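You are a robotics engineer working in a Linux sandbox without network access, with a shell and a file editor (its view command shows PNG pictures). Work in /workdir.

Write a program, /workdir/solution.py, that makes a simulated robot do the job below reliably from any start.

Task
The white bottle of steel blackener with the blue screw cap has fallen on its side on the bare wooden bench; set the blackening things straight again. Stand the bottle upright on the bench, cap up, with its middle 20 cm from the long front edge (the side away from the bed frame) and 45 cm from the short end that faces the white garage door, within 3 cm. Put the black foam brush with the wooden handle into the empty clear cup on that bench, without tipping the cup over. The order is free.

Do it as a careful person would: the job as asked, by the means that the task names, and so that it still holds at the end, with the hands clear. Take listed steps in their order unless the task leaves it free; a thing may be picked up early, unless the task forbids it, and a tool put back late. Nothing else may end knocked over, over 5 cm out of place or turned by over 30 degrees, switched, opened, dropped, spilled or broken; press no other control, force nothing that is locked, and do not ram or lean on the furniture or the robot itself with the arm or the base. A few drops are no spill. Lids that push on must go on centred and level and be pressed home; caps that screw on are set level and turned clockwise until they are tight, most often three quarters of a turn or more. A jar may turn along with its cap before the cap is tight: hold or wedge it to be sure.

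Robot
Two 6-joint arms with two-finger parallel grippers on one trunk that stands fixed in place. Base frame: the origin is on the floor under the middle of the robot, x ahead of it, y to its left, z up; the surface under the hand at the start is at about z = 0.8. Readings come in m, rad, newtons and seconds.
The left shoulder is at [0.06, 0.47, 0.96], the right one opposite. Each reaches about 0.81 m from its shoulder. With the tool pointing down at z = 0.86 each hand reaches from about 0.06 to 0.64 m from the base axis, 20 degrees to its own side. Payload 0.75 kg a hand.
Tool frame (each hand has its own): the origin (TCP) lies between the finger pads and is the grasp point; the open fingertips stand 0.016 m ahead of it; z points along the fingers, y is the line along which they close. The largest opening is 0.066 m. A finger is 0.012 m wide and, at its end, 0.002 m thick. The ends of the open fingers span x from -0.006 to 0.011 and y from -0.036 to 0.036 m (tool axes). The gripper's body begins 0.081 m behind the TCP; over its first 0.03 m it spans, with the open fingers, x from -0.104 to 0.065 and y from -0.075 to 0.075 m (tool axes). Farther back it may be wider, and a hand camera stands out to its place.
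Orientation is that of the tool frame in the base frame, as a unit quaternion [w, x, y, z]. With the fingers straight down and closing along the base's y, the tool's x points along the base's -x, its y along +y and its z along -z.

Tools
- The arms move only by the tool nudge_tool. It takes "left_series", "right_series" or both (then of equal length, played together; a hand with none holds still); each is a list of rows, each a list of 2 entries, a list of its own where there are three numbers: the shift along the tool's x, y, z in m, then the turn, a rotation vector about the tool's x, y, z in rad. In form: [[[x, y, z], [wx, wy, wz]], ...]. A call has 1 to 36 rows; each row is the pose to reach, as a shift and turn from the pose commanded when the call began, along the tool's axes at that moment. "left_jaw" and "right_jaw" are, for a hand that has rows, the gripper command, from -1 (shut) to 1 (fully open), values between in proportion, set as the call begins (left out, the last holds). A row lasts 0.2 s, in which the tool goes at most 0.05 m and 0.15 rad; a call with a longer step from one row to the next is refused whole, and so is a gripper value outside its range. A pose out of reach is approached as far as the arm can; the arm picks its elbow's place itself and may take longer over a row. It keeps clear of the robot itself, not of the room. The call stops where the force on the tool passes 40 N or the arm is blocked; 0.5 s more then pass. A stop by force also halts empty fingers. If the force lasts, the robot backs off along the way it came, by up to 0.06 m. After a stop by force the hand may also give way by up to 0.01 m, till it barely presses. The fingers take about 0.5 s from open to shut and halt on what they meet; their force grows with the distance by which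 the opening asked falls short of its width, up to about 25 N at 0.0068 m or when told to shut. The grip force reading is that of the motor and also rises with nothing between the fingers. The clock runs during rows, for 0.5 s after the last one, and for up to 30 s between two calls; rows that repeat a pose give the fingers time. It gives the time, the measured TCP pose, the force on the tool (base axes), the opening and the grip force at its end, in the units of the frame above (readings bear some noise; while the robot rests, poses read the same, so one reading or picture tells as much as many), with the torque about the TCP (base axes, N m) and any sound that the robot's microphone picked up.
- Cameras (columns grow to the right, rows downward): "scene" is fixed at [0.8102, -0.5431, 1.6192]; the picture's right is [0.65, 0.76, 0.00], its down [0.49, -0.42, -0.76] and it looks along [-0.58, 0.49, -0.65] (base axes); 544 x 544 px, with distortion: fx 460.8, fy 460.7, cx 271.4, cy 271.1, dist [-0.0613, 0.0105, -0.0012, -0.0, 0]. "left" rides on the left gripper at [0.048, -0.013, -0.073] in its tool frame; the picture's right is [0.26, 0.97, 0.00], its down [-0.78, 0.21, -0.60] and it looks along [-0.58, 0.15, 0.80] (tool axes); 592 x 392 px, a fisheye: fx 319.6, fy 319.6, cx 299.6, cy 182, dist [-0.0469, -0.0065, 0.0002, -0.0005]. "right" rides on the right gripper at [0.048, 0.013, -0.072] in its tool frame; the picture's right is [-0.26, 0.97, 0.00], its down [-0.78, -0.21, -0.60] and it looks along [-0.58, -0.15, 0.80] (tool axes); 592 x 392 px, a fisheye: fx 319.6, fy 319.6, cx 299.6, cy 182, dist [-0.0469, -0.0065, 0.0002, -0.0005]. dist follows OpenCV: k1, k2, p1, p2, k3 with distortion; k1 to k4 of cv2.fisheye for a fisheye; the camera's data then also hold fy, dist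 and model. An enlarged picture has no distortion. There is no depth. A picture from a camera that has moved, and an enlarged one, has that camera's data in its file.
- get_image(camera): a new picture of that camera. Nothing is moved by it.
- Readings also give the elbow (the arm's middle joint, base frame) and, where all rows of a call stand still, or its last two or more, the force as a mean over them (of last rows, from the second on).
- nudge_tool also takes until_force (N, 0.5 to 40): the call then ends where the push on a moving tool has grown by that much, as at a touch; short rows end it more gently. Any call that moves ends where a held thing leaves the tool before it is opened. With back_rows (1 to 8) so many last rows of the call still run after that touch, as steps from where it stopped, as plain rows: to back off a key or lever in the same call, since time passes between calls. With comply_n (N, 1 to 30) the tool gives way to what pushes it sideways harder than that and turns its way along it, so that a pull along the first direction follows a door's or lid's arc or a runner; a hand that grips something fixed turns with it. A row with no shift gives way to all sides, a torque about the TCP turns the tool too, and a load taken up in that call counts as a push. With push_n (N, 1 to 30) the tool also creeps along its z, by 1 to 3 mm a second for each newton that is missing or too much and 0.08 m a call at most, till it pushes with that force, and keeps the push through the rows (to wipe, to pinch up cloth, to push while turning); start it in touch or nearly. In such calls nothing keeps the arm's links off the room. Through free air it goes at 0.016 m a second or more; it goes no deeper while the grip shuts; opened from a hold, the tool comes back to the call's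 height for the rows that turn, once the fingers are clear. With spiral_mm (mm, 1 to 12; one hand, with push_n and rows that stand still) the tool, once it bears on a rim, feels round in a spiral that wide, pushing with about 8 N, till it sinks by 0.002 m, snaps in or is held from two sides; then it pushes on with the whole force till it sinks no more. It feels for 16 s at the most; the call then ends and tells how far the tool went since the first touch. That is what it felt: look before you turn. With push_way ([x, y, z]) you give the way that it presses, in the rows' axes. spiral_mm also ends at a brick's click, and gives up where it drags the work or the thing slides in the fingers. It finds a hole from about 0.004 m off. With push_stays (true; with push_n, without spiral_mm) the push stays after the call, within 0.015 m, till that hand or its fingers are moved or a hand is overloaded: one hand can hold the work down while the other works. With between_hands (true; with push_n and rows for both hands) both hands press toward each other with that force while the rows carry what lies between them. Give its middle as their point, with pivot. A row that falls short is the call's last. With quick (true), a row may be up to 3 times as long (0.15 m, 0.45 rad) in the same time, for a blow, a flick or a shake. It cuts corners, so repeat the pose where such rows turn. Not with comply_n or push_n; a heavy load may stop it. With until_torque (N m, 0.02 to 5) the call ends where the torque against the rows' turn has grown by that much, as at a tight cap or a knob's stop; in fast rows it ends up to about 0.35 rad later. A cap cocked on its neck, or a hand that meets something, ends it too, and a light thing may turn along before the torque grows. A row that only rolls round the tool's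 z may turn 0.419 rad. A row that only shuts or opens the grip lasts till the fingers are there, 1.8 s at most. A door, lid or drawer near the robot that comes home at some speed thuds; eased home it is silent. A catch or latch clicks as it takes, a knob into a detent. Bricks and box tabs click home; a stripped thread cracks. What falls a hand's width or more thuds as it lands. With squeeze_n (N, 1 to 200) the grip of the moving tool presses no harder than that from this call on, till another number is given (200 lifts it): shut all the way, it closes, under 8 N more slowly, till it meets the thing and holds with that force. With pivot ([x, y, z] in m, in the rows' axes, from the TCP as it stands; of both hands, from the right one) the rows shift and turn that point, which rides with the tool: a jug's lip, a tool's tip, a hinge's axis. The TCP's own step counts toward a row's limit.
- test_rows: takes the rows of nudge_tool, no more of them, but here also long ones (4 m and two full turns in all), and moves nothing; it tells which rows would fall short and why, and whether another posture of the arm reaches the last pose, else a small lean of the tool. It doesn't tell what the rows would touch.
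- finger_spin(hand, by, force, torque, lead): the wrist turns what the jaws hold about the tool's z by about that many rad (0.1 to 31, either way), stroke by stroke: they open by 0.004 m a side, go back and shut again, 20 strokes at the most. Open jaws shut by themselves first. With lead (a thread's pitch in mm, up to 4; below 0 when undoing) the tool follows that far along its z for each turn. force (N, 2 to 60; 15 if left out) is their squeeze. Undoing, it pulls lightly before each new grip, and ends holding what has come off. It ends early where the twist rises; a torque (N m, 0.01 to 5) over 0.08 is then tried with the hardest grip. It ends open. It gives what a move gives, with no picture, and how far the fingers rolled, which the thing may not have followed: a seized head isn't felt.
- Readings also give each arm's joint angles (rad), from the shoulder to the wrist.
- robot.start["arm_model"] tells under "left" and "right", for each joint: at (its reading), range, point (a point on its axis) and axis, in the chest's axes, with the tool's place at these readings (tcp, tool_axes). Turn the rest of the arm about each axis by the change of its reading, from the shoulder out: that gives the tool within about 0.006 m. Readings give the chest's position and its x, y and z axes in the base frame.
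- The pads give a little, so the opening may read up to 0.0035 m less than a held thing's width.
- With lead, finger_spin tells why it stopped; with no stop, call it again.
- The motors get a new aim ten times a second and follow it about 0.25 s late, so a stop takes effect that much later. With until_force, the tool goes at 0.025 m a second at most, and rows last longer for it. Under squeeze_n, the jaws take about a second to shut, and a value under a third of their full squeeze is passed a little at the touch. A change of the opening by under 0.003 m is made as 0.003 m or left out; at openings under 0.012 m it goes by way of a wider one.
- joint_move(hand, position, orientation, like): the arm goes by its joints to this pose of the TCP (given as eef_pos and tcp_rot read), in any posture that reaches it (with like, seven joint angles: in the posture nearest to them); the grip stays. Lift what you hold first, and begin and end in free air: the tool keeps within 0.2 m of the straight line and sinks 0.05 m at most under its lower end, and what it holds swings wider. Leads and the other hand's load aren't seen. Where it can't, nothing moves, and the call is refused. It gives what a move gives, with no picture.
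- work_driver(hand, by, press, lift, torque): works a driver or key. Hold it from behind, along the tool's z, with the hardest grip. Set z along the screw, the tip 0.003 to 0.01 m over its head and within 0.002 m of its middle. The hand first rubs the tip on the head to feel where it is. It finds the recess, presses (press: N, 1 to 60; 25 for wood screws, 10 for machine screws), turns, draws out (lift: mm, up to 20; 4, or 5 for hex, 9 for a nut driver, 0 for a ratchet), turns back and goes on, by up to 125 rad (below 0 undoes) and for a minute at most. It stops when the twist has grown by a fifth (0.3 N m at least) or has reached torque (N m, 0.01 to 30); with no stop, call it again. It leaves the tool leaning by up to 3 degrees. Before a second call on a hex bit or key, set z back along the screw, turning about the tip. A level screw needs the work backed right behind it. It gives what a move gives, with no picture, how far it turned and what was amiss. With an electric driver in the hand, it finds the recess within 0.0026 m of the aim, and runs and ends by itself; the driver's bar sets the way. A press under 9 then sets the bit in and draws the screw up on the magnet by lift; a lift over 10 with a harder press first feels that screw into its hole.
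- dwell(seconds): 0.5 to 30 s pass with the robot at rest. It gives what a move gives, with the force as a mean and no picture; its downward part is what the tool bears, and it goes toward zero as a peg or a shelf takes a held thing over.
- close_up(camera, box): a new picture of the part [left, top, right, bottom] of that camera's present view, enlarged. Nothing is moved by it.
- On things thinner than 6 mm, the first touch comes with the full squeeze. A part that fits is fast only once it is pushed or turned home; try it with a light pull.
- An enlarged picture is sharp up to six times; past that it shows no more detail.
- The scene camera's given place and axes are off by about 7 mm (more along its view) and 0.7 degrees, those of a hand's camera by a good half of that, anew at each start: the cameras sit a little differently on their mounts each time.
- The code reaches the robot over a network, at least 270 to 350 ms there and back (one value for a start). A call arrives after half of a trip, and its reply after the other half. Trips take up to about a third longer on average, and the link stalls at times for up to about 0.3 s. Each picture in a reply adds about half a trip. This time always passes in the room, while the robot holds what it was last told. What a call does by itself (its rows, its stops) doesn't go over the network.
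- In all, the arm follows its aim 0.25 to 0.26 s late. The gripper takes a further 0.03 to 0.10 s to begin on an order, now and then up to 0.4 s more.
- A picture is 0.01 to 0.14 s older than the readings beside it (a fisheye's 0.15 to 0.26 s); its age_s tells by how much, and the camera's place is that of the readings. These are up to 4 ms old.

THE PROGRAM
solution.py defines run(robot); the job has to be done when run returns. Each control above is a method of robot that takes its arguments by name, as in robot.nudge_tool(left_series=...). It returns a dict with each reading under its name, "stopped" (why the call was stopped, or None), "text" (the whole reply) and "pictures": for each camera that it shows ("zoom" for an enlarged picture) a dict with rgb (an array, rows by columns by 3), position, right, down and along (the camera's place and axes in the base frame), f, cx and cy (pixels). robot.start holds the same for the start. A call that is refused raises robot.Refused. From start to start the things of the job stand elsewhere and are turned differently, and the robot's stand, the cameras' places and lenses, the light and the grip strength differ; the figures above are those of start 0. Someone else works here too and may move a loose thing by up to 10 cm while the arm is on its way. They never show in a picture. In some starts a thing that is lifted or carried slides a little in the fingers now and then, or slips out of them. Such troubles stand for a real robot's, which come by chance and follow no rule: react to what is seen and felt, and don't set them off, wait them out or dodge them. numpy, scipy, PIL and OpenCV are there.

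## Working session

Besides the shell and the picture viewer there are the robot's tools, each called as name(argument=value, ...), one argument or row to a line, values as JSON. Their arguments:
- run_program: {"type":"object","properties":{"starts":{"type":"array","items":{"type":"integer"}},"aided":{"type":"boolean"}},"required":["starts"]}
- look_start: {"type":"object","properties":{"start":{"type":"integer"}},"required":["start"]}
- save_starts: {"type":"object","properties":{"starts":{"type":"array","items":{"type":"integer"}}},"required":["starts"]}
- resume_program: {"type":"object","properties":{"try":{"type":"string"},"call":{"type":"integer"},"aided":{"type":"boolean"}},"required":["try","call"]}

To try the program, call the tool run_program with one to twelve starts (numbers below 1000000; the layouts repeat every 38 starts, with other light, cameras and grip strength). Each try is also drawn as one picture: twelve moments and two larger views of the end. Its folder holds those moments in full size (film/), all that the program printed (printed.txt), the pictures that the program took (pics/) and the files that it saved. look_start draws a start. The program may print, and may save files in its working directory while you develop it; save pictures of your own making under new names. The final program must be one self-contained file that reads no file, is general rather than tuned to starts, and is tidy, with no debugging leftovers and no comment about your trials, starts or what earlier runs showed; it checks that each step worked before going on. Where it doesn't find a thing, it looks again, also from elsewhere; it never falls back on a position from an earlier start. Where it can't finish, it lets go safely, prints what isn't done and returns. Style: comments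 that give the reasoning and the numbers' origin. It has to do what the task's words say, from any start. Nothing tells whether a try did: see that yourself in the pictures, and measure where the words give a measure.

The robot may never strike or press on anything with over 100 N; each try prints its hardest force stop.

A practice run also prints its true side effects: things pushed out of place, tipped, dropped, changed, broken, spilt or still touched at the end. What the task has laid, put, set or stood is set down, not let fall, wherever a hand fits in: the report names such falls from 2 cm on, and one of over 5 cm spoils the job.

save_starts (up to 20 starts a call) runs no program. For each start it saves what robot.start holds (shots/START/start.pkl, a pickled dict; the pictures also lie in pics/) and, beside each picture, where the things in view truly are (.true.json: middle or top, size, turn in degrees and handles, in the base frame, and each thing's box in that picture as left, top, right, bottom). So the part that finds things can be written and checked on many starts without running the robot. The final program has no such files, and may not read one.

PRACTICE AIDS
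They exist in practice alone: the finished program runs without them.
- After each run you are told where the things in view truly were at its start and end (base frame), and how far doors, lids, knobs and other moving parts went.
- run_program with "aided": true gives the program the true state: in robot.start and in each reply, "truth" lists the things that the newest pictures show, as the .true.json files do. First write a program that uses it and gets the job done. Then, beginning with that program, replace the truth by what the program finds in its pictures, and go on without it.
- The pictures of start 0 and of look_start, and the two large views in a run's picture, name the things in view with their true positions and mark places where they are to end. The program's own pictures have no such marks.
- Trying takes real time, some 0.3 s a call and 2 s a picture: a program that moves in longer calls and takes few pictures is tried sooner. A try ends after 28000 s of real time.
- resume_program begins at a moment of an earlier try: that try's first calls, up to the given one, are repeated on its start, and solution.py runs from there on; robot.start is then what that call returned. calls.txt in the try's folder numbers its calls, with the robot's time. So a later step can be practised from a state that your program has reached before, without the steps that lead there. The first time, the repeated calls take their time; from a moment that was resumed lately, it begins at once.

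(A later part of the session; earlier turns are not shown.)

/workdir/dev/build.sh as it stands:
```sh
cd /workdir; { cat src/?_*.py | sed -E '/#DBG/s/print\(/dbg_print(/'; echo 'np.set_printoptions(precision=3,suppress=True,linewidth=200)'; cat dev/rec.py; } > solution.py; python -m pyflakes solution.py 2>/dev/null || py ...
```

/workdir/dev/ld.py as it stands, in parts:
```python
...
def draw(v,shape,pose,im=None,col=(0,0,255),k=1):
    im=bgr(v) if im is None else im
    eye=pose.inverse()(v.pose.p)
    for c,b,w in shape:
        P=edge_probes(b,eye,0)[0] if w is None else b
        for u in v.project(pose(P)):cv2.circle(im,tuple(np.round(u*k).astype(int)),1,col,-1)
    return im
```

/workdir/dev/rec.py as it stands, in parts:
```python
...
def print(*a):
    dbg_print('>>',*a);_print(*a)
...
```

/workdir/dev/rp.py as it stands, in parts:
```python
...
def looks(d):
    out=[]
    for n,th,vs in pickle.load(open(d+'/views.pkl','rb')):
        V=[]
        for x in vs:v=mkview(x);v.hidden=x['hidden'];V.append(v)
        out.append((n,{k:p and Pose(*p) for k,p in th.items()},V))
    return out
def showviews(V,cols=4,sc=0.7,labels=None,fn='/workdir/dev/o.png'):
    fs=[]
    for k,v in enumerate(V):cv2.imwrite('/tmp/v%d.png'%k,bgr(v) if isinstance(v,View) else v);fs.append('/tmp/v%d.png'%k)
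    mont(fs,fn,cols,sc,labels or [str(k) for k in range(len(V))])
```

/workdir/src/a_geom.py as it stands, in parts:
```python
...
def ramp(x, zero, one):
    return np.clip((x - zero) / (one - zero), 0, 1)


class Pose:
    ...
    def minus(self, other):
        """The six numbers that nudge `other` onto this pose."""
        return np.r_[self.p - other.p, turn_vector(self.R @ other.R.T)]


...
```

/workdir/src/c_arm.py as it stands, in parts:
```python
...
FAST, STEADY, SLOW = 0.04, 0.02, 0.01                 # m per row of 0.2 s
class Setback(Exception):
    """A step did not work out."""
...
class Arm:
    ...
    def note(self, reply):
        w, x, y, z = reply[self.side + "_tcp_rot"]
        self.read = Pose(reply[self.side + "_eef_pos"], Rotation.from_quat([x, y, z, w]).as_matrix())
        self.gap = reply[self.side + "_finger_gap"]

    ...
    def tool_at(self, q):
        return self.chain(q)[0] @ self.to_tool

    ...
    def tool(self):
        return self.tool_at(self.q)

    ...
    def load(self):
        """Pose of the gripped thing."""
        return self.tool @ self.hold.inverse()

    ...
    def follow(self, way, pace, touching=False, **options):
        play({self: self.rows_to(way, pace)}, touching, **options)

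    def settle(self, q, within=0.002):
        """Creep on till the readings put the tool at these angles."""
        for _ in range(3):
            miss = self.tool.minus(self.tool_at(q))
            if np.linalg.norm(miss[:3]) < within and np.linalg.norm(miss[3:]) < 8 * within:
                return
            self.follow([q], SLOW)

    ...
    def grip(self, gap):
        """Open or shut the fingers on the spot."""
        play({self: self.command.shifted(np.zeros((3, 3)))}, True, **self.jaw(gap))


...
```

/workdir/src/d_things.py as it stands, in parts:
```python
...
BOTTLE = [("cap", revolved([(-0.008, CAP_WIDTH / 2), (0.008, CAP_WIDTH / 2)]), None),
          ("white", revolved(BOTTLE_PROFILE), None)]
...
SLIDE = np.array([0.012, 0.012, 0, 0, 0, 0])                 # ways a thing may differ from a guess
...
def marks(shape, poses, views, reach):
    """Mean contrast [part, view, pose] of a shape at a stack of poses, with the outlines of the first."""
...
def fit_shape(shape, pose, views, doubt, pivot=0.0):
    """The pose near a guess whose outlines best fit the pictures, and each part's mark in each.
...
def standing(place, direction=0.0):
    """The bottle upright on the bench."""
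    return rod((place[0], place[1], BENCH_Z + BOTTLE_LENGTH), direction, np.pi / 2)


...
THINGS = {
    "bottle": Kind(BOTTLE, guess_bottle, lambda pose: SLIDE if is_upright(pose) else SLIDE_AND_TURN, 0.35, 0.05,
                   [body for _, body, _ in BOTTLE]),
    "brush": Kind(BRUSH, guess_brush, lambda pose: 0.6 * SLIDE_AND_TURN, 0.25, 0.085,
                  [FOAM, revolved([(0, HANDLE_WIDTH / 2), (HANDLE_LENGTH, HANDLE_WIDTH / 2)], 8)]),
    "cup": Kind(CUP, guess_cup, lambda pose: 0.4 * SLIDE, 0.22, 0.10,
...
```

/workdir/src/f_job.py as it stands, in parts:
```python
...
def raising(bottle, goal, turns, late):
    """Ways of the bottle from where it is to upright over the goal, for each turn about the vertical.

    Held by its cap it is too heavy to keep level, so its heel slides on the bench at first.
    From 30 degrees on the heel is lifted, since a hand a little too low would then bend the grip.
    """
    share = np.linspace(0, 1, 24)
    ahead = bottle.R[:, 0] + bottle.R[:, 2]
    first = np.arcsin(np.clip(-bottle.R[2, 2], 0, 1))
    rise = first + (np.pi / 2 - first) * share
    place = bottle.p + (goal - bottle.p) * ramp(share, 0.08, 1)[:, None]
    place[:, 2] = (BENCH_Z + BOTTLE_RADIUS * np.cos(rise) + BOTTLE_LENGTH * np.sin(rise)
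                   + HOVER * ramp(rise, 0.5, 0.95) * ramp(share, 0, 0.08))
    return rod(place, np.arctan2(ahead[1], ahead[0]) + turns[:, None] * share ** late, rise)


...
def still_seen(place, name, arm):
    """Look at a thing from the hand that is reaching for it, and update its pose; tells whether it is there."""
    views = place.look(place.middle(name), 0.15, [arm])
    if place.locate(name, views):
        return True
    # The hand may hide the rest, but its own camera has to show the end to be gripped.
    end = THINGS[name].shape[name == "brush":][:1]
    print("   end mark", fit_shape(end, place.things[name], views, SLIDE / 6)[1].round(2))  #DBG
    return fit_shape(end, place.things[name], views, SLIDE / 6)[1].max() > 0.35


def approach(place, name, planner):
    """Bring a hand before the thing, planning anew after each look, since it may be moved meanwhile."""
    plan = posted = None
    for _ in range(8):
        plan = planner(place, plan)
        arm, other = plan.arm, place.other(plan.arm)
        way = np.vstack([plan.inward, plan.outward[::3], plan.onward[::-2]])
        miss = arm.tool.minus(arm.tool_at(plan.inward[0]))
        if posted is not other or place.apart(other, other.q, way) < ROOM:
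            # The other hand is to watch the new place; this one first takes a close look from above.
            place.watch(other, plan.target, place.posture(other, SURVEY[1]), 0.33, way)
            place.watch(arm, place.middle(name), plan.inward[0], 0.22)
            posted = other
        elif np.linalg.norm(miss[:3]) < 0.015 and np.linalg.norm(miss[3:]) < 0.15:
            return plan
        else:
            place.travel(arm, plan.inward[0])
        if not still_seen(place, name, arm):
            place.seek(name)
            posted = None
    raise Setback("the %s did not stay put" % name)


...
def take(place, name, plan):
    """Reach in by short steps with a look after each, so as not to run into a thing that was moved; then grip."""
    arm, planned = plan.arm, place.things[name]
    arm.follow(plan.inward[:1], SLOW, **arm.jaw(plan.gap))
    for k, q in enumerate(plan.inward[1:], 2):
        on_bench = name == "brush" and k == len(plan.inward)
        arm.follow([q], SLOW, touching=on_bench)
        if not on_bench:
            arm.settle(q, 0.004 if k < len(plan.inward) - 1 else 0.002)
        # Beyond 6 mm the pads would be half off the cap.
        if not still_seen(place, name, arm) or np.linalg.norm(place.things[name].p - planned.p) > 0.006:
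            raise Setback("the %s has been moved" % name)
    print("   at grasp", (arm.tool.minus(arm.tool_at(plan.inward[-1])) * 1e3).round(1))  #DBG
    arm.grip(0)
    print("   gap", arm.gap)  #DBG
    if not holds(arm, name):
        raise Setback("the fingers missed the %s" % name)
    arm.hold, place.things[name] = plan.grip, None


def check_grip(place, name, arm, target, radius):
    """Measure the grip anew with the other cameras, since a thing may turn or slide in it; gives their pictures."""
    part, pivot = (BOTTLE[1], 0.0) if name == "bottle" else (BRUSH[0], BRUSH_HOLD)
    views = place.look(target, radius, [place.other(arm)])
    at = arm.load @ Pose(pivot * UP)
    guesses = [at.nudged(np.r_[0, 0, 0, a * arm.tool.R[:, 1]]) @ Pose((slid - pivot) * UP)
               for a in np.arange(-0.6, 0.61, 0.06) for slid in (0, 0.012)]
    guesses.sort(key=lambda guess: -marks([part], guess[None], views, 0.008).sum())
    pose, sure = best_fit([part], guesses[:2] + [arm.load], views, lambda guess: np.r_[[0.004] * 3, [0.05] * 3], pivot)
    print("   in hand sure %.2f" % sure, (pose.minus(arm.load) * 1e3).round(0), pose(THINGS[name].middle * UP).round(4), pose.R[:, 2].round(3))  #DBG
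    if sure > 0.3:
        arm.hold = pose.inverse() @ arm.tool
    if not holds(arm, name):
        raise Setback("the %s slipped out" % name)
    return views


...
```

```bash
cd /workdir; grep -v " fix " runs/013_start3/dbg.txt | cut -c1-130 | sed 's/array//g' | head -130
```

```text
[1]       TRUE blackener bottle [0.523, 0.167, 0.835] 1.0 90
[1]       TRUE foam brush [0.377, -0.05, 0.808] 121.0 0
[1]       TRUE mixing cup [0.462, -0.214, 0.862] -105.0 0
[18]    bottle sure 0.67 (([0.53 , 0.242, 0.835]), ([ 0.01, -1.  ,  0.  ]))
[18]    brush sure 0.86 (([ 0.43 , -0.128,  0.808]), ([-0.52,  0.86,  0.  ]))
[18]    cup sure 0.39 (([ 0.466, -0.217,  0.8  ]), ([0., 0., 1.]))
[18] goal [0.512 0.296 0.8  ]
[24]    bottle sure 0.76 (([0.53 , 0.242, 0.835]), ([ 0.01, -1.  ,  0.  ]))
[24]    bottle off [ 0.018 -0.053  0.035]
[24]    plan bottle 1.38 left 55.0 True -15.0 1
[28]    bottle sure 0.68 (([0.53 , 0.243, 0.835]), ([ 0.01, -1.  ,  0.  ]))
[28]    plan bottle 0.82 left 55.0 True -15.0 1
[31]    bottle sure 0.55 (([0.529, 0.243, 0.835]), ([ 0.01, -1.  ,  0.  ]))
[31]    plan bottle 0.81 left 55.0 True -15.0 1
[36]    bottle sure 0.57 (([0.529, 0.244, 0.835]), ([-0., -1.,  0.]))
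[39]    bottle sure 0.51 (([0.53 , 0.243, 0.835]), ([ 0., -1.,  0.]))
[42]    bottle sure 0.51 (([0.53 , 0.242, 0.835]), ([ 0., -1.,  0.]))
[45]    bottle sure 0.39 (([0.53 , 0.241, 0.835]), ([ 0.01, -1.  ,  0.  ]))
[45]    at grasp [ 0.3 -0.6  1.   4.1 -1.2  4.7]
[46]       TRUE blackener bottle [0.522, 0.165, 0.835] 1.0 90
[46]    gap 0.0319
[47] STOP stopped in row 8 (left hand): the held thing left the tool; the commanded pose is now the measured one
[47]       TRUE blackener bottle [0.516, 0.172, 0.835] -1.0 90
[47] >> Setback: the robot stopped: stopped in row 8 (left hand): the held thing left the tool; the commanded pose is now the meas
[56]    bottle sure 0.78 (([0.526, 0.247, 0.835]), ([-0.03, -1.  ,  0.  ]))
[56]    bottle off [ 0.014 -0.048  0.035]
[56]    plan bottle 1.06 left 55.0 True -15.0 1
[61]    bottle sure 0.64 (([0.526, 0.247, 0.835]), ([-0.02, -1.  ,  0.  ]))
[61]    plan bottle 0.47 left 55.0 True -15.0 1
[64]    bottle sure 0.54 (([0.525, 0.248, 0.835]), ([-0.01, -1.  ,  0.  ]))
[64]    plan bottle 0.46 left 55.0 True -15.0 1
[68]    bottle sure 0.51 (([0.526, 0.248, 0.835]), ([-0.04, -1.  ,  0.  ]))
[71]    bottle sure 0.50 (([0.526, 0.248, 0.835]), ([-0.03, -1.  ,  0.  ]))
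[74]    bottle sure 0.41 (([0.525, 0.248, 0.835]), ([-0.02, -1.  ,  0.  ]))
[77]    bottle sure 0.40 (([0.525, 0.248, 0.835]), ([-0.03, -1.  ,  0.  ]))
[77]    at grasp [-0.3  0.7 -0.3  3.7 -1.6 -4.9]
[78]    gap 0.0319
[79] STOP stopped in row 26 (left hand): the held thing left the tool; the commanded pose is now the measured one
[79]       TRUE blackener bottle [0.503, 0.28, 0.884] -93.0 0
[79] >> Setback: the robot stopped: stopped in row 26 (left hand): the held thing left the tool; the commanded pose is now the mea
[88]    bottle sure 0.59 (([0.51 , 0.277, 0.963]), ([ 0.,  0., -1.]))
[88]    bottle off [-0.001 -0.019  0.163]
[88]    plan bottle 0.04 left 45.0 False 0.0 1
[92]    bottle sure 0.59 (([0.51 , 0.278, 0.963]), ([ 0.,  0., -1.]))
[92]    plan bottle -0.56 left 45.0 False 0.0 1
[95]    bottle sure 0.49 (([0.51 , 0.279, 0.963]), ([ 0.,  0., -1.]))
[95]    plan bottle -0.56 left 45.0 False 0.0 1
[100]    bottle sure 0.49 (([0.51 , 0.279, 0.963]), ([ 0.,  0., -1.]))
[103]    bottle sure 0.51 (([0.51 , 0.28 , 0.963]), ([ 0.,  0., -1.]))
[106]    bottle sure 0.50 (([0.51 , 0.279, 0.963]), ([ 0.,  0., -1.]))
[106] >> Setback: the bottle has been moved
[113]    bottle sure 0.60 (([0.51 , 0.277, 0.963]), ([ 0.,  0., -1.]))
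[113]    bottle off [-0.001 -0.018  0.163]
[113]    plan bottle 0.04 left 45.0 False 0.0 1
[117]    bottle sure 0.58 (([0.511, 0.277, 0.963]), ([ 0.,  0., -1.]))
[117]    plan bottle -0.56 left 45.0 False 0.0 1
[120]    bottle sure 0.49 (([0.51 , 0.279, 0.963]), ([ 0.,  0., -1.]))
[120]    plan bottle -0.56 left 45.0 False 0.0 1
[125]    bottle sure 0.49 (([0.51 , 0.279, 0.963]), ([ 0.,  0., -1.]))
[128]    bottle sure 0.50 (([0.51 , 0.279, 0.963]), ([ 0.,  0., -1.]))
[131]    bottle sure 0.48 (([0.51 , 0.279, 0.963]), ([ 0.,  0., -1.]))
[131] >> Setback: the bottle has been moved
[139]    bottle sure 0.56 (([0.511, 0.277, 0.963]), ([ 0.,  0., -1.]))
[139]    bottle off [-0.001 -0.018  0.163]
[144]    cup sure 0.48 (([ 0.47 , -0.214,  0.8  ]), ([0., 0., 1.]))
[144]    in the cup sure 0.01
[144]    brush sure 0.65 (([ 0.432, -0.127,  0.808]), ([-0.53,  0.85,  0.  ]))
[144]    plan brush 2.58 SHIFT right 0.0 0.06 0.09 [ 0.382 -0.094] [0. 1.]
[148]    brush sure 0.65 (([ 0.431, -0.128,  0.808]), ([-0.52,  0.86,  0.  ]))
[148]    plan brush 1.99 SHIFT right 0.0 0.06 0.1 [ 0.382 -0.094] [0. 1.]
[151]    brush sure 0.56 (([ 0.433, -0.127,  0.808]), ([-0.53,  0.85,  0.  ]))
[151]    plan brush 1.99 SHIFT right 0.0 0.06 0.1 [ 0.382 -0.094] [0. 1.]
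[155]    brush sure 0.54 (([ 0.434, -0.127,  0.808]), ([-0.54,  0.84,  0.  ]))
[158]    brush sure 0.51 (([ 0.433, -0.127,  0.808]), ([-0.53,  0.85,  0.  ]))
[162]    brush sure 0.48 (([ 0.433, -0.128,  0.808]), ([-0.52,  0.85,  0.  ]))
[165]    brush sure 0.35 (([ 0.434, -0.126,  0.808]), ([-0.54,  0.84,  0.  ]))
[165]    at grasp [ 0.8  0.4  2.3  1.9 -3.4  0.4]
[166]       TRUE foam brush [0.379, -0.049, 0.808] 122.0 0
[166]    gap 0.0087
[167]       TRUE foam brush [0.379, -0.05, 0.857] 121.0 1
[168]       TRUE foam brush [0.376, -0.004, 0.878] 90.0 1
[169]       TRUE foam brush [0.375, -0.003, 0.827] 90.0 4
[170]       TRUE foam brush [0.376, -0.003, 0.808] 90.0 0
[179]    cup sure 0.53 (([ 0.469, -0.214,  0.8  ]), ([0., 0., 1.]))
[179]    in the cup sure 0.00
[179]    brush sure 0.94 (([ 0.387, -0.093,  0.808]), ([-0.02,  1.  ,  0.  ]))
[179]    plan brush 0.93 right 15.0 True (1, 14) 0.02
[183]    brush sure 0.62 (([ 0.387, -0.093,  0.808]), ([-0.02,  1.  ,  0.  ]))
[183]    plan brush 0.33 right 15.0 True (1, 14) 0.02
[186]    brush sure 0.67 (([ 0.382, -0.094,  0.808]), ([-0.,  1.,  0.]))
[186]    plan brush 0.33 right 15.0 True (1, 14) 0.02
[190]    brush sure 0.51 (([ 0.382, -0.094,  0.808]), ([0.01, 1.  , 0.  ]))
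[193]    brush sure 0.53 (([ 0.386, -0.093,  0.808]), ([-0.01,  1.  ,  0.  ]))
[199]    brush sure 0.53 (([ 0.385, -0.093,  0.808]), ([-0.01,  1.  ,  0.  ]))
[202]    brush sure 0.50 (([ 0.387, -0.095,  0.808]), ([-0.03,  1.  ,  0.  ]))
[202]    at grasp [ 1.1  1.   8.3 12.4 -7.2  1.8]
[203]       TRUE foam brush [0.379, -0.002, 0.808] 94.0 0
[203]    gap 0.0
[203] >> Setback: the fingers missed the brush
[212]    cup sure 0.51 (([ 0.469, -0.214,  0.8  ]), ([0., 0., 1.]))
[212]    in the cup sure 0.00
[212]    brush sure 1.00 (([ 0.394, -0.093,  0.808]), ([-0.08,  1.  ,  0.  ]))
[212]    plan brush 0.93 right 15.0 True (1, 14) 0.02
[216]    brush sure 0.57 (([ 0.395, -0.093,  0.808]), ([-0.09,  1.  ,  0.  ]))
[216]    plan brush 0.33 right 15.0 True (1, 14) 0.02
[219]    brush sure 0.68 (([ 0.391, -0.093,  0.808]), ([-0.06,  1.  ,  0.  ]))
[219]    plan brush 0.33 right 15.0 True (1, 14) 0.02
[223]    brush sure 0.53 (([ 0.394, -0.093,  0.808]), ([-0.08,  1.  ,  0.  ]))
[226]    brush sure 0.51 (([ 0.393, -0.093,  0.808]), ([-0.07,  1.  ,  0.  ]))
[229]    brush sure 0.54 (([ 0.39 , -0.092,  0.808]), ([-0.05,  1.  ,  0.  ]))
[232]    brush sure 0.50 (([ 0.393, -0.092,  0.808]), ([-0.08,  1.  ,  0.  ]))
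[232]    at grasp [ 0.4  0.5  0.9 -0.5 -3.1  2.7]
[233]       TRUE foam brush [0.383, -0.001, 0.808] 95.0 0
[233]    gap 0.0087
[234]       TRUE foam brush [0.38, -0.003, 0.857] 95.0 0
[235]       TRUE foam brush [0.474, -0.224, 1.042] 133.0 79
[236]       TRUE foam brush [0.477, -0.225, 1.035] 139.0 79
[239]    in hand sure 0.92 [ -1.  -0.  -1.  -9. -29.   6.] [ 0.484 -0.227  1.036] [-0.137  0.123 -0.983]
[239]    cup sure 0.31 (([ 0.47 , -0.211,  0.8  ]), ([0., 0., 1.]))
[239]    over cup [ -0.2  -1.5  -1.4 -10.5 -23.3   2.4]
[240]       TRUE foam brush [0.478, -0.224, 1.019] 139.0 78
[241]       TRUE foam brush [0.478, -0.222, 0.893] 142.0 78
[241]    in cup [ 0.4  2.1 -0.1  0.2  4.4  2.1]
[242]       TRUE foam brush [0.484, -0.231, 0.887] 135.0 72
[251]    cup sure 0.31 (([ 0.466, -0.215,  0.8  ]), ([0., 0., 1.]))
[251]    in the cup sure 0.64
[256]    bottle sure 0.59 (([0.51 , 0.277, 0.963]), ([ 0.,  0., -1.]))
[256]    bottle off [-0.001 -0.018  0.163]
[256]    plan bottle 0.04 left 45.0 False 0.0 1
[260]    bottle sure 0.58 (([0.511, 0.277, 0.963]), ([ 0.,  0., -1.]))
```

```bash
cd /workdir; grep -v " fix " runs/013_start7/dbg.txt | cut -c1-150 | sed 's/array//g' | sed -n 28,62p
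```

```text
[58]    bottle off [-0.001  0.005  0.163]
[64]    cup sure 0.53 (([ 0.528, -0.123,  0.8  ]), ([0., 0., 1.]))
[64]    in the cup sure 0.03
[64]    brush sure 0.57 (([ 0.428, -0.116,  0.808]), ([-0.13, -0.99,  0.  ]))
[64]    plan brush 2.48 SHIFT right -15.0 0.09 0.03 [ 0.381 -0.171] [ 0.5 -0.9]
[68]    brush sure 0.40 (([ 0.433, -0.117,  0.808]), ([-0.15, -0.99,  0.  ]))
[68]    plan brush 1.88 SHIFT right -15.0 0.09 0.03 [ 0.381 -0.171] [ 0.5 -0.9]
[71]    brush sure 0.17 (([ 0.428, -0.116,  0.808]), ([-0.12, -0.99,  0.  ]))
[71]    end mark [[0.38 0.  ]]
[71]    plan brush 1.88 SHIFT right -15.0 0.09 0.03 [ 0.381 -0.171] [ 0.5 -0.9]
[75]    brush sure 0.10 (([ 0.432, -0.117,  0.808]), ([-0.14, -0.99,  0.  ]))
[75]    end mark [[0.33 0.  ]]
[75] >> Setback: the brush has been moved
[84]    cup sure 0.42 (([ 0.539, -0.123,  0.8  ]), ([0., 0., 1.]))
[84]    in the cup sure 0.00
[84]    brush sure 0.94 (([ 0.433, -0.117,  0.808]), ([-0.15, -0.99,  0.  ]))
[84]    plan brush 2.44 SHIFT right -15.0 0.09 0.03 [ 0.38  -0.081] [-0. -1.]
[88]    brush sure 0.57 (([ 0.428, -0.116,  0.808]), ([-0.12, -0.99,  0.  ]))
[88]    plan brush 1.84 SHIFT right -15.0 0.09 0.03 [ 0.38  -0.081] [-0. -1.]
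[91]    brush sure 0.15 (([ 0.428, -0.116,  0.808]), ([-0.12, -0.99,  0.  ]))
[91]    end mark [[0.42 0.  ]]
[91]    plan brush 1.84 SHIFT right -15.0 0.09 0.03 [ 0.38  -0.081] [-0. -1.]
[96]    brush sure 0.07 (([ 0.431, -0.117,  0.808]), ([-0.14, -0.99,  0.  ]))
[96]    end mark [[0.29 0.02]]
[96] >> Setback: the brush has been moved
[105]    cup sure 0.31 (([ 0.54 , -0.128,  0.8  ]), ([0., 0., 1.]))
[105]    in the cup sure 0.02
[105]    brush sure 0.92 (([ 0.432, -0.117,  0.808]), ([-0.15, -0.99,  0.  ]))
[105]    plan brush 2.44 SHIFT right -15.0 0.09 0.03 [ 0.38  -0.081] [-0. -1.]
[109]    brush sure 0.57 (([ 0.428, -0.116,  0.808]), ([-0.12, -0.99,  0.  ]))
[109]    plan brush 1.84 SHIFT right -15.0 0.09 0.03 [ 0.38  -0.081] [-0. -1.]
[112]    brush sure 0.30 (([ 0.432, -0.117,  0.808]), ([-0.15, -0.99,  0.  ]))
[112]    plan brush 1.84 SHIFT right -15.0 0.09 0.03 [ 0.38  -0.081] [-0. -1.]
[117]    brush sure 0.12 (([ 0.432, -0.117,  0.808]), ([-0.14, -0.99,  0.  ]))
[117]    end mark [[0.33 0.  ]]
```

```bash
cd /workdir; sed -n '/^\[179\]/,/^\[233\]/p' runs/013_start3/dbg.txt | grep "fix\|at grasp" | sed 's/array//g;s/np.int64//' | cut -c1-130; python - <<'E'
import pickle,numpy as np
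L=pickle.load(open('runs/013_start3/log.pkl','rb'))
for i in range(186,204):
    n,k,r=L[i]
    if n=='nudge_tool':print(i,r['right_eef_pos'],r['right_contact_force'],r['right_finger_gap'])
E
cat > dev/t.py <<'E'
exec(open('/workdir/dev/rp.py').read())
V=[];lab=[]
for d,name,ns in(('runs/013_start3','bottle',(103,106)),('runs/013_start7','brush',(71,75)),('runs/013_start3','brush',(199,202))):
    for n,th,vs in looks(d):
        if n in ns:
            for v in vs[:2]:V.append(draw(v,THINGS[name].shape,th[name]));lab.append(str(n))
showviews(V,4,0.7,lab)
E
python dev/t.py
```

```text
[179]    fix right (([ 0.1, -0.2, -0.7, -1.4,  0.4, -2. ]), (110), 0.6)
[183]    fix right (([ 0.7,  0.4, -0.2, -0.9,  0.6,  0.7]), (106), 0.5)
[186]    fix right (([-0.1,  0.1,  0.4, -1. , -1.7,  0.5]), (83), 0.5)
[190]    fix right (([ 0.1, -0. , -0. , -0.4, -2.2, -1.4]), (162), 0.4)
[193]    fix right (([-0.2, -0.3, -0.6,  1.2, -3.1,  0.1]), (130), 0.5)
[199]    fix right (([-0. , -0.3,  0. , -0.2, -1.1,  1.1]), (85), 0.6)
[202]    fix right (([ 1. , -0.3, -0.6,  3.1, -2.2,  2.6]), (61), 0.9)
[202]    at grasp [ 1.1  1.   8.3 12.4 -7.2  1.8]
[210]    fix left (([-0.3, -0. ,  0.3,  0.3, -2.3, -2.7]), (175), 0.4)
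[212]    fix right (([-0.5, -0. ,  0.9, -0.3, -2.5, -0.4]), (125), 0.6)
[216]    fix right (([ 0.2,  0.7, -1.2, -2.5,  2.4, -2.4]), (145), 0.3)
[219]    fix right (([-0.5,  0.1,  0.4, -0.5, -0.9, -0.2]), (78), 0.5)
[223]    fix right (([-0.7,  0. ,  0. , -0.3, -1.3, -0.7]), (148), 0.4)
[226]    fix right (([-0.5,  0.1, -0. ,  1.6, -1.5, -1. ]), (120), 0.5)
[229]    fix right (([-0.2,  0.2,  0. ,  0.7, -1.6, -0.6]), (78), 0.7)
[232]    fix right (([-1.8,  0.7,  2. , -5.6,  2.5, -7.6]), (50), 1.1)
[232]    at grasp [ 0.4  0.5  0.9 -0.5 -3.1  2.7]
187 [0.3806, -0.0828, 0.8859] [-12.6, -13.5, -0.2] 0.0397
188 [0.3811, -0.0761, 0.8703] [-8.8, -10.4, 3.5] 0.0397
191 [0.3822, -0.0742, 0.8513] [2.6, 1.6, 6.3] 0.0397
194 [0.3803, -0.0704, 0.8323] [-2.8, -4.0, 4.8] 0.0397
195 [0.38, -0.0687, 0.8331] [2.1, 0.8, -5.2] 0.0397
196 [0.3801, -0.0701, 0.8339] [-1.2, -2.9, -8.3] 0.0397
197 [0.3809, -0.0674, 0.8347] [12.2, 12.5, -4.2] 0.0397
200 [0.3817, -0.0632, 0.8267] [-11.4, -13.6, 4.3] 0.0397
203 [0.3825, -0.061, 0.8291] [-7.2, -9.7, 3.6] 0.0
```

View /workdir/dev/o.png

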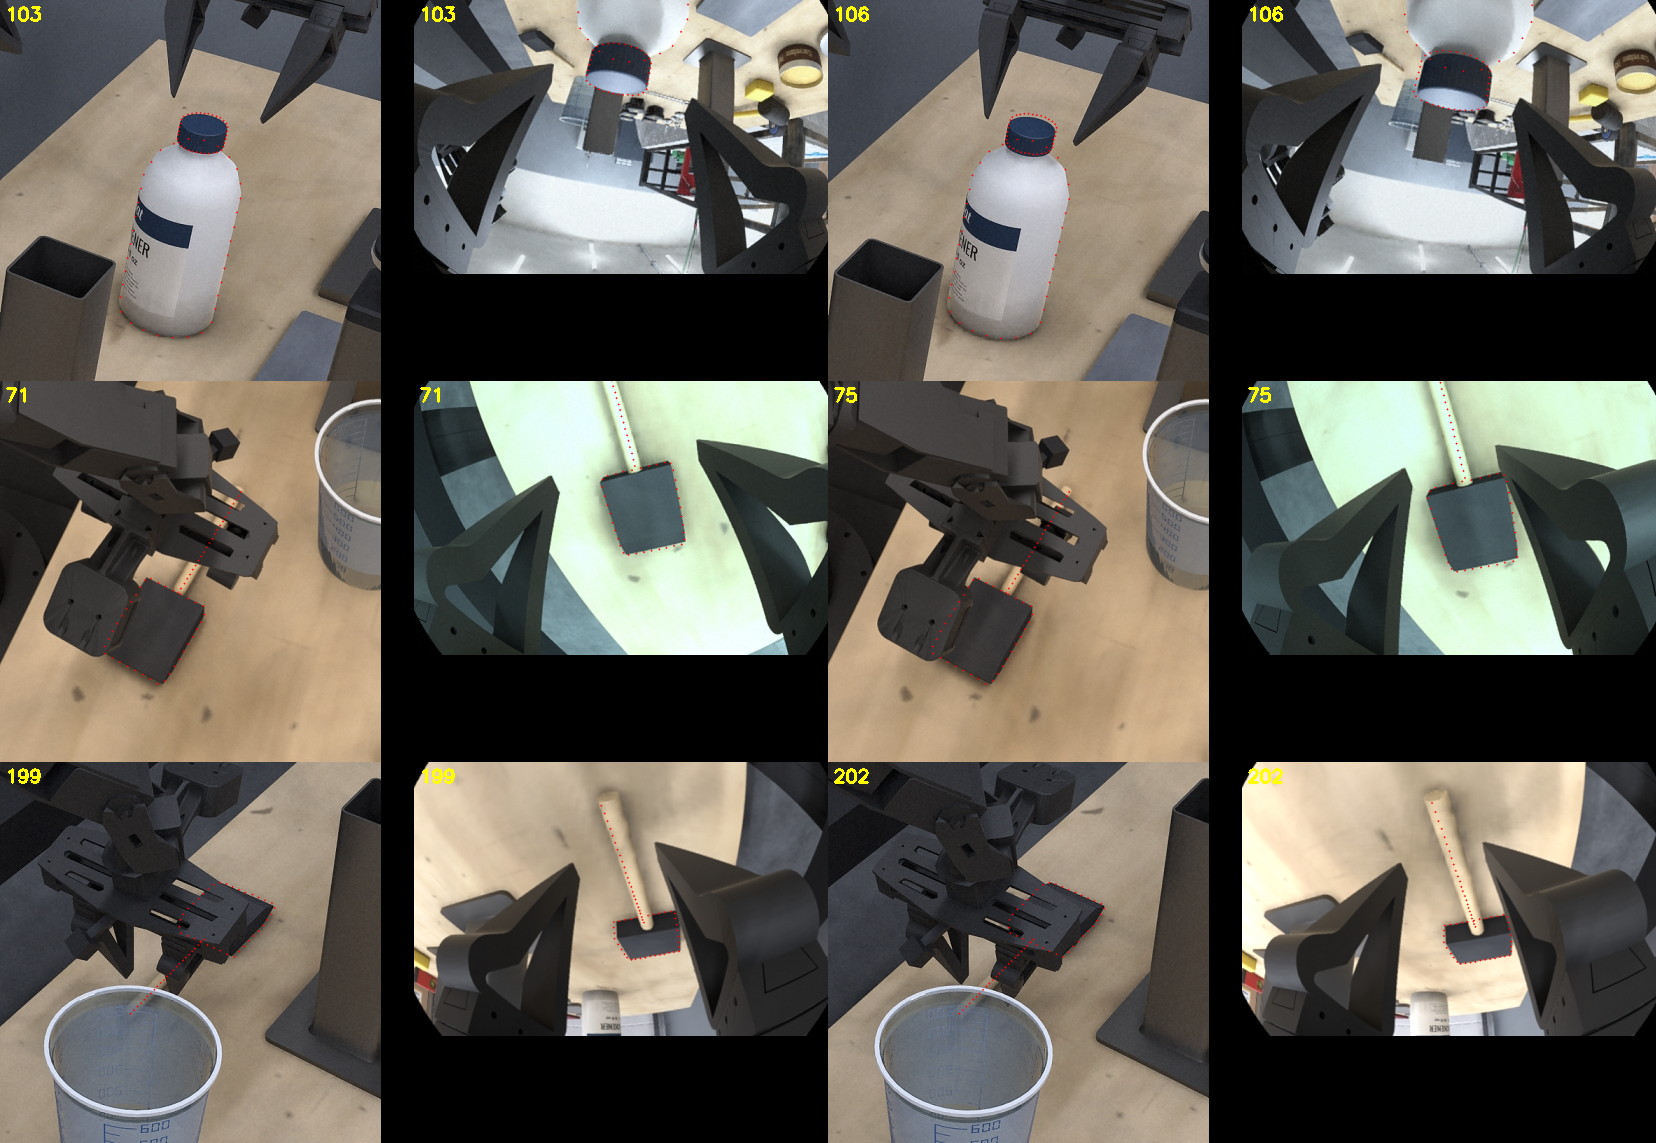

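```bash
cd /workdir; cat > dev/t.py <<'E'
exec(open('/workdir/dev/rp.py').read())
L=looks('runs/013_start3')
for n,th,vs in L:
    if 85<n<135:
        print(n,th['bottle'].p.round(4),[ (fit_shape(BOTTLE,th['bottle'],[v],SLIDE/2,0.05)[0].p[:2].round(3).tolist(),marks(BOTTLE,standing((0.510,0.279))[None],[v],0.003).ravel().round(2).tolist()) for v in vs[:3]])
G=pickle.load(open('runs/013_start3/log.pkl','rb'))
for i in (46,47,78,79):print(i,[l for l in G[i][2]['text'].split('\n') if l.startswith('left_') and ('force' in l or 'gap' in l or 'eef' in l) or 'sound' in l or 'hear' in l])
E
python dev/t.py; for s in 2 4 5 6 7; do grep -A4 -m1 "gap 0.03" runs/013_start$s/dbg.txt | grep -v fix | cut -c1-120; grep -m1 "plan bottle" runs/013_start$s/dbg.txt; done
```

```text
88 [0.513 0.294 0.966] [([0.512, 0.274], [1.0, 0.67]), ([0.511, 0.279], [0.81, 0.42]), ([0.507, 0.276], [0.8, 0.26])]
92 [0.51  0.277 0.963] [([0.51, 0.278], [1.0, 0.69]), ([0.511, 0.279], [0.64, 0.5])]
95 [0.512 0.277 0.963] [([0.511, 0.277], [1.0, 0.67]), ([0.51, 0.285], [0.39, 0.22])]
100 [0.511 0.277 0.963] [([0.511, 0.278], [1.0, 0.68]), ([0.51, 0.285], [0.39, 0.19])]
103 [0.511 0.277 0.963] [([0.51, 0.278], [1.0, 0.68]), ([0.51, 0.285], [0.33, 0.22])]
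106 [0.51  0.281 0.963] [([0.51, 0.278], [1.0, 0.68]), ([0.51, 0.287], [0.21, 0.2])]
113 [0.509 0.284 0.963] [([0.51, 0.28], [1.0, 0.66]), ([0.511, 0.277], [0.78, 0.42]), ([0.511, 0.277], [0.76, 0.28])]
117 [0.511 0.277 0.963] [([0.511, 0.278], [1.0, 0.69]), ([0.511, 0.279], [0.7, 0.46])]
120 [0.511 0.277 0.963] [([0.51, 0.278], [1.0, 0.69]), ([0.51, 0.288], [0.4, 0.22])]
125 [0.511 0.277 0.963] [([0.51, 0.278], [1.0, 0.68]), ([0.51, 0.285], [0.4, 0.19])]
128 [0.511 0.278 0.963] [([0.51, 0.277], [1.0, 0.69]), ([0.51, 0.286], [0.31, 0.21])]
131 [0.51  0.281 0.963] [([0.51, 0.278], [1.0, 0.68]), ([0.51, 0.286], [0.2, 0.2])]
46 ['left_eef_pos: [0.5191, 0.2388, 0.8394]', 'left_contact_force: [-12.8, 2.1, 6.5]', 'left_mean force: [-12.1, 2.57, 5.0]', 'left_finger_gap: 0.0319', 'left_gripper_force: 21.2']
47 ['left_eef_pos: [0.5158, 0.2526, 0.8786]', 'left_contact_force: [-11.3, 1.7, -0.5]', 'left_finger_gap: 0.0', 'left_gripper_force: 16.6']
78 ['left_eef_pos: [0.5152, 0.2455, 0.8392]', 'left_contact_force: [-11.9, 2.2, 4.8]', 'left_mean force: [-12.27, 2.34, 4.59]', 'left_finger_gap: 0.0319', 'left_gripper_force: 21.9']
79 ['left_eef_pos: [0.5075, 0.2959, 0.9885]', 'left_contact_force: [1.8, -1.7, 2.3]', 'left_finger_gap: 0.0', 'left_gripper_force: 17.2']
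[44]    gap 0.0309
[45]       TRUE blackener bottle [0.504, 0.307, 0.897] -93.0 4
[48]    in hand sure 0.41 [ -0.  -0.   1.  71. -39. -14.] [0.504 0.299 0.925] [ 0.02   0.068 -0.997]
[49]       TRUE blackener bottle [0.502, 0.303, 0.893] -94.0 2
[23]    plan bottle 1.13 left 45.0 True -15.0 1
[47]    gap 0.0319
[48]       TRUE blackener bottle [0.557, 0.253, 0.887] -137.0 2
[51]    in hand sure 0.55 [  4.   0.   5.  44. -44.  40.] [0.556 0.256 0.918] [ 0.007  0.049 -0.999]
[52]       TRUE blackener bottle [0.554, 0.252, 0.898] -137.0 1
[24]    plan bottle 1.62 left 45.0 True -60.0 1
[44]    gap 0.0318
[45]       TRUE blackener bottle [0.566, 0.326, 0.891] -102.0 19
[48]    in hand sure 0.50 [   1.   -1.    7.  319. -189.   60.] [0.563 0.307 0.922] [ 0.139  0.314 -0.939]
[49]       TRUE blackener bottle [0.551, 0.303, 0.894] -102.0 2
[23]    plan bottle 1.48 left 55.0 True -30.0 2.5
[45]    gap 0.0319
[46]       TRUE blackener bottle [0.509, 0.3, 0.901] -92.0 0
[49]    in hand sure 0.55 [ 1. -0.  1. 12. 19. 12.] [0.511 0.292 0.928] [-0.019  0.001 -1.   ]
[50]       TRUE blackener bottle [0.508, 0.299, 0.884] -92.0 0
[24]    plan bottle 0.88 left 55.0 True -15.0 1
[45]    gap 0.0318
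[46]       TRUE blackener bottle [0.502, 0.304, 0.897] -92.0 2
[49]    in hand sure 0.42 [ -0.   1.  -1.  39.  -8. -26.] [0.503 0.312 0.925] [-0.003  0.04  -0.999]
[50]       TRUE blackener bottle [0.503, 0.304, 0.885] -92.0 2
[24]    plan bottle 1.21 left 55.0 True -15.0 1
```

```bash
cd /workdir; python - <<'E'
p='src/f_job.py';s=open(p).read()
a=s.index('    # The hand may hide the rest');b=s.index('def approach(')
s=s[:a]+'''    # The hand may hide one part, or its shadow dull it, while the other still shows in its old place.
    print("   old place", fit_shape(THINGS[name].shape, place.things[name], views, SLIDE / 6)[1].round(2).tolist())  #DBG
    return fit_shape(THINGS[name].shape, place.things[name], views, SLIDE / 6)[1].max() > 0.35


'''+s[b:]
a=s.index('    for k, q in enumerate(plan.inward[1:], 2):');b=s.index('    print("   at grasp"')
s=s[:a]+'''    for q in plan.inward[1:]:
        arm.follow([q], SLOW)
        # From so near, the estimate alone may wander by 7 mm.
        if not still_seen(place, name, arm) or np.linalg.norm(place.things[name].p - planned.p) > 0.012:
            raise Setback("the %s has been moved" % name)
    print("   before settling", (arm.tool.minus(arm.tool_at(plan.inward[-1])) * 1e3).round(1))  #DBG
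    # One correction only: at the brush the bench may be what holds the fingertips up.
    arm.settle(plan.inward[-1], 0.0035 if name == "brush" else 0.002, 1)
'''+s[b:]
s=s.replace('''HOVER * ramp(rise, 0.5, 0.95)''','''HOVER * ramp(rise, 0.5, 1.45)''')
s=s.replace('''    From 30 degrees on the heel is lifted, since a hand a little too low would then bend the grip.''',
'''    From 30 degrees on the heel is eased off, since a hand a little too low would then bend the grip.''')
s=s.replace('''for slid in (0, 0.012)]''','''for slid in (-0.012, 0, 0.012, 0.024)]''')
open(p,'w').write(s)
p='src/c_arm.py';s=open(p).read()
s=s.replace('''    def settle(self, q, within=0.002):''','''    def settle(self, q, within, tries=3):''').replace('''        for _ in range(3):
            miss = self.tool''','''        for _ in range(tries):
            miss = self.tool''')
open(p,'w').write(s)
E
sh dev/build.sh
```

```text
(no output)
```

```bash
cd /workdir; python - <<'E'
p='src/f_job.py';s=open(p).read()
s=s.replace('''    print("   before settling", (arm.tool.minus(arm.tool_at(plan.inward[-1])) * 1e3).round(1))  #DBG
    # One correction only: at the brush the bench may be what holds the fingertips up.
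    arm.settle(plan.inward[-1], 0.0035 if name == "brush" else 0.002, 1)
''','''    print("   before settling", name, (arm.tool.minus(arm.tool_at(plan.inward[-1])) * 1e3).round(1), arm.force)  #DBG
    if arm.force[2] < 14:                             # more than friction: the fingertips are on the bench
        arm.settle(plan.inward[-1], 0.003, 1)
''')
open(p,'w').write(s)
p='src/c_arm.py';s=open(p).read()
s=s.replace('''        self.gap = reply[self.side + "_finger_gap"]''','''        self.gap, self.force = reply[self.side + "_finger_gap"], reply[self.side + "_contact_force"]''')
open(p,'w').write(s)
E
sh dev/build.sh
cat > dev/sum.py <<'E'
import sys,re,glob,pickle,numpy as np
for d in sorted(sum([glob.glob('/workdir/runs/%s_start*'%a) for a in sys.argv[1:]],[]),key=lambda d:(d.split('/')[-1][:3],int(d.split('start')[1]))):
    T=open(d+'/dbg.txt').read().split('\n');out=[]
    for l in T:
        n=l.split(']')[0][1:]
        if 'before settling' in l:
            x=re.findall(r'-?\d+\.\d*',l.split('settling')[1]);out.append('%s@%s(%s,%s,%s F%s)'%(l.split('settling ')[1][:2],n,x[0],x[1],x[2],x[-1]))
        elif 'in hand' in l:
            x=re.findall(r'-?\d+\.\d*',l.split('sure')[1]);v=np.array(x[1:7],float);out.append('h%s/%dmm/%ddeg'%(x[0],np.linalg.norm(v[:3]),np.linalg.norm(v[3:])*0.0573))
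        elif '>> Setback' in l:out.append('!%s:%s'%(n,'SLIP' if 'left the tool' in l else l.split('Setback: ')[1][:40]))
        elif 'in the cup sure' in l and float(l.split()[-1])>0.08:out.append('in'+l.split()[-1])
        elif '>> Not' in l:out.append('NOTDONE')
    print(d.split('/')[-1],' '.join(out))
E
```

```text
(no output)
```

run_program(
  starts=[3,7,8,9,10,11,12,13],
  aided=true,
)

```text
start 3: the program ran to its end; ended at 630 s after 276 calls; force stops 0; side effects: none; picture: runs/014_start3/film.png
truly, at the start (base frame, m): blackener bottle middle [0.523, 0.167, 0.835], turned 1.0 degrees; bare bench top top [0.705, 0.085, 0.8], turned -90.0 degrees; foam brush middle [0.377, -0.05, 0.808], turned 121.0 degrees; mixing cup middle [0.462, -0.214, 0.862], turned -105.0 degrees
truly, at the end (base frame, m): blackener bottle middle [0.507, 0.302, 0.884], turned -90.0 degrees; bare bench top top [0.705, 0.085, 0.8], turned -90.0 degrees; foam brush middle [0.485, -0.231, 0.888], turned 137.0 degrees; mixing cup middle [0.462, -0.214, 0.862], turned -105.0 degrees; bottle cap middle [0.507, 0.302, 0.963], turned -90.0 degrees
Setback: the robot stopped: stopped in row 26 (left hand): the held thing left the tool; the commanded pose is now the measured one
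Setback: the brush has been moved
Setback: the robot stopped: stopped in row 5 (left hand): the held thing left the tool; the commanded pose is now the measured one
Setback: the robot stopped: stopped in row 5 (left hand): the held thing left the tool; the commanded pose is now the measured one
Done: the bottle stands on its place and the brush is in the cup.

start 7: the simulator could not run this start; take another

start 8: the program ran to its end; ended at 379 s after 161 calls; force stops 0; side effects: none; picture: runs/014_start8/film.png
truly, at the start (base frame, m): blackener bottle middle [0.473, 0.167, 0.835], turned 1.0 degrees; bare bench top top [0.655, 0.085, 0.8], turned -90.0 degrees; foam brush middle [0.325, -0.231, 0.808], turned -96.0 degrees; mixing cup middle [0.458, -0.201, 0.862], turned -168.0 degrees; steel centre leg middle [0.465, 0.005, 0.9], turned -90.0 degrees
truly, at the end (base frame, m): blackener bottle middle [0.449, 0.298, 0.884], turned -96.0 degrees; bare bench top top [0.655, 0.085, 0.8], turned -90.0 degrees; foam brush middle [0.482, -0.215, 0.887], turned 147.0 degrees; mixing cup middle [0.461, -0.2, 0.862], turned -167.0 degrees; bottle cap middle [0.449, 0.298, 0.963], turned -96.0 degrees; hammer-in insert middle [0.58, -0.45, 0.819], turned -83.0 degrees; hammer-in insert middle [0.57, -0.37, 0.819], turned -102.0 degrees
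Setback: the robot stopped: stopped in row 4 (right hand): the held thing left the tool; the commanded pose is now the measured one
Done: the bottle stands on its place and the brush is in the cup.

start 9: the simulator could not run this start; take another

start 10: the program ran to its end; ended at 569 s after 228 calls; force stops 0; side effects: none; picture: runs/014_start10/film.png
truly, at the start (base frame, m): blackener bottle middle [0.523, 0.117, 0.835], turned 1.0 degrees; bare bench top top [0.705, 0.035, 0.8], turned -90.0 degrees; foam brush middle [0.36, -0.272, 0.808], turned 56.0 degrees; mixing cup middle [0.535, -0.185, 0.862], turned -90.0 degrees; steel centre leg middle [0.515, -0.045, 0.9], turned -90.0 degrees
truly, at the end (base frame, m): blackener bottle middle [0.508, 0.257, 0.884], turned -105.0 degrees; bare bench top top [0.705, 0.035, 0.8], turned -90.0 degrees; foam brush middle [0.531, -0.157, 0.888], turned -90.0 degrees; mixing cup middle [0.535, -0.185, 0.862], turned -90.0 degrees; bottle cap middle [0.508, 0.257, 0.963], turned -105.0 degrees
Setback: the robot stopped: stopped in row 17 (left hand): the held thing left the tool; the commanded pose is now the measured one
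Setback: the brush did not come over the cup
Done: the bottle stands on its place and the brush is in the cup.

start 11: the program ran to its end; ended at 513 s after 217 calls; force stops 0; side effects: none; picture: runs/014_start11/film.png
truly, at the start (base frame, m): blackener bottle middle [0.523, 0.117, 0.835], turned 1.0 degrees; foam brush middle [0.376, -0.089, 0.808], turned 110.0 degrees; mixing cup middle [0.498, -0.198, 0.862], turned 86.0 degrees
truly, at the end (base frame, m): blackener bottle middle [0.513, 0.257, 0.884], turned -109.0 degrees; bare bench top top [0.705, 0.035, 0.8], turned -90.0 degrees; foam brush middle [0.492, -0.228, 0.887], turned 82.0 degrees; mixing cup middle [0.498, -0.198, 0.862], turned 86.0 degrees; bottle cap middle [0.513, 0.257, 0.963], turned -109.0 degrees
Setback: the bottle has been moved
Setback: the bottle has been moved
Done: the bottle stands on its place and the brush is in the cup.

start 12: the program ran to its end; ended at 297 s after 132 calls; force stops 0; side effects: none; picture: runs/014_start12/film.png
truly, at the start (base frame, m): blackener bottle middle [0.523, 0.116, 0.835], turned 1.0 degrees; bare bench top top [0.705, 0.035, 0.8], turned -90.0 degrees; foam brush middle [0.352, -0.16, 0.808], turned -85.0 degrees; mixing cup middle [0.507, -0.207, 0.862], turned 105.0 degrees; steel centre leg middle [0.515, -0.045, 0.9], turned -90.0 degrees
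truly, at the end (base frame, m): blackener bottle middle [0.511, 0.253, 0.884], turned -108.0 degrees; bare bench top top [0.705, 0.035, 0.8], turned -90.0 degrees; foam brush middle [0.506, -0.177, 0.889], turned -83.0 degrees; mixing cup middle [0.507, -0.207, 0.862], turned 105.0 degrees; bottle cap middle [0.511, 0.253, 0.963], turned -108.0 degrees
Done: the bottle stands on its place and the brush is in the cup.

start 13: the program ran to its end; ended at 627 s after 269 calls; force stops 0; side effects: none; picture: runs/014_start13/film.png
truly, at the start (base frame, m): blackener bottle middle [0.523, 0.167, 0.835], turned 1.0 degrees; bare bench top top [0.705, 0.085, 0.8], turned -90.0 degrees; foam brush middle [0.358, -0.013, 0.808], turned -119.0 degrees; mixing cup middle [0.506, -0.219, 0.862], turned -82.0 degrees
truly, at the end (base frame, m): blackener bottle middle [0.523, 0.167, 0.835], turned 1.0 degrees; bare bench top top [0.705, 0.085, 0.8], turned -90.0 degrees; foam brush middle [0.498, -0.191, 0.888], turned -71.0 degrees; mixing cup middle [0.506, -0.219, 0.862], turned -82.0 degrees
Setback: no grasp of the bottle's cap is in reach
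Setback: no grasp of the bottle's cap is in reach
Setback: no grasp of the bottle's cap is in reach
Setback: no grasp of the bottle's cap is in reach
Setback: the robot stopped: stopped in row 6 (right hand): the held thing left the tool; the commanded pose is now the measured one
Setback: the robot stopped: stopped in row 6 (right hand): the held thing left the tool; the commanded pose is now the measured one
Setback: no grasp of the bottle's cap is in reach
Setback: no grasp of the bottle's cap is in reach
Setback: no grasp of the bottle's cap is in reach
Setback: no grasp of the bottle's cap is in reach
Setback: no grasp of the bottle's cap is in reach
Not done: stand the bottle on its place.
```

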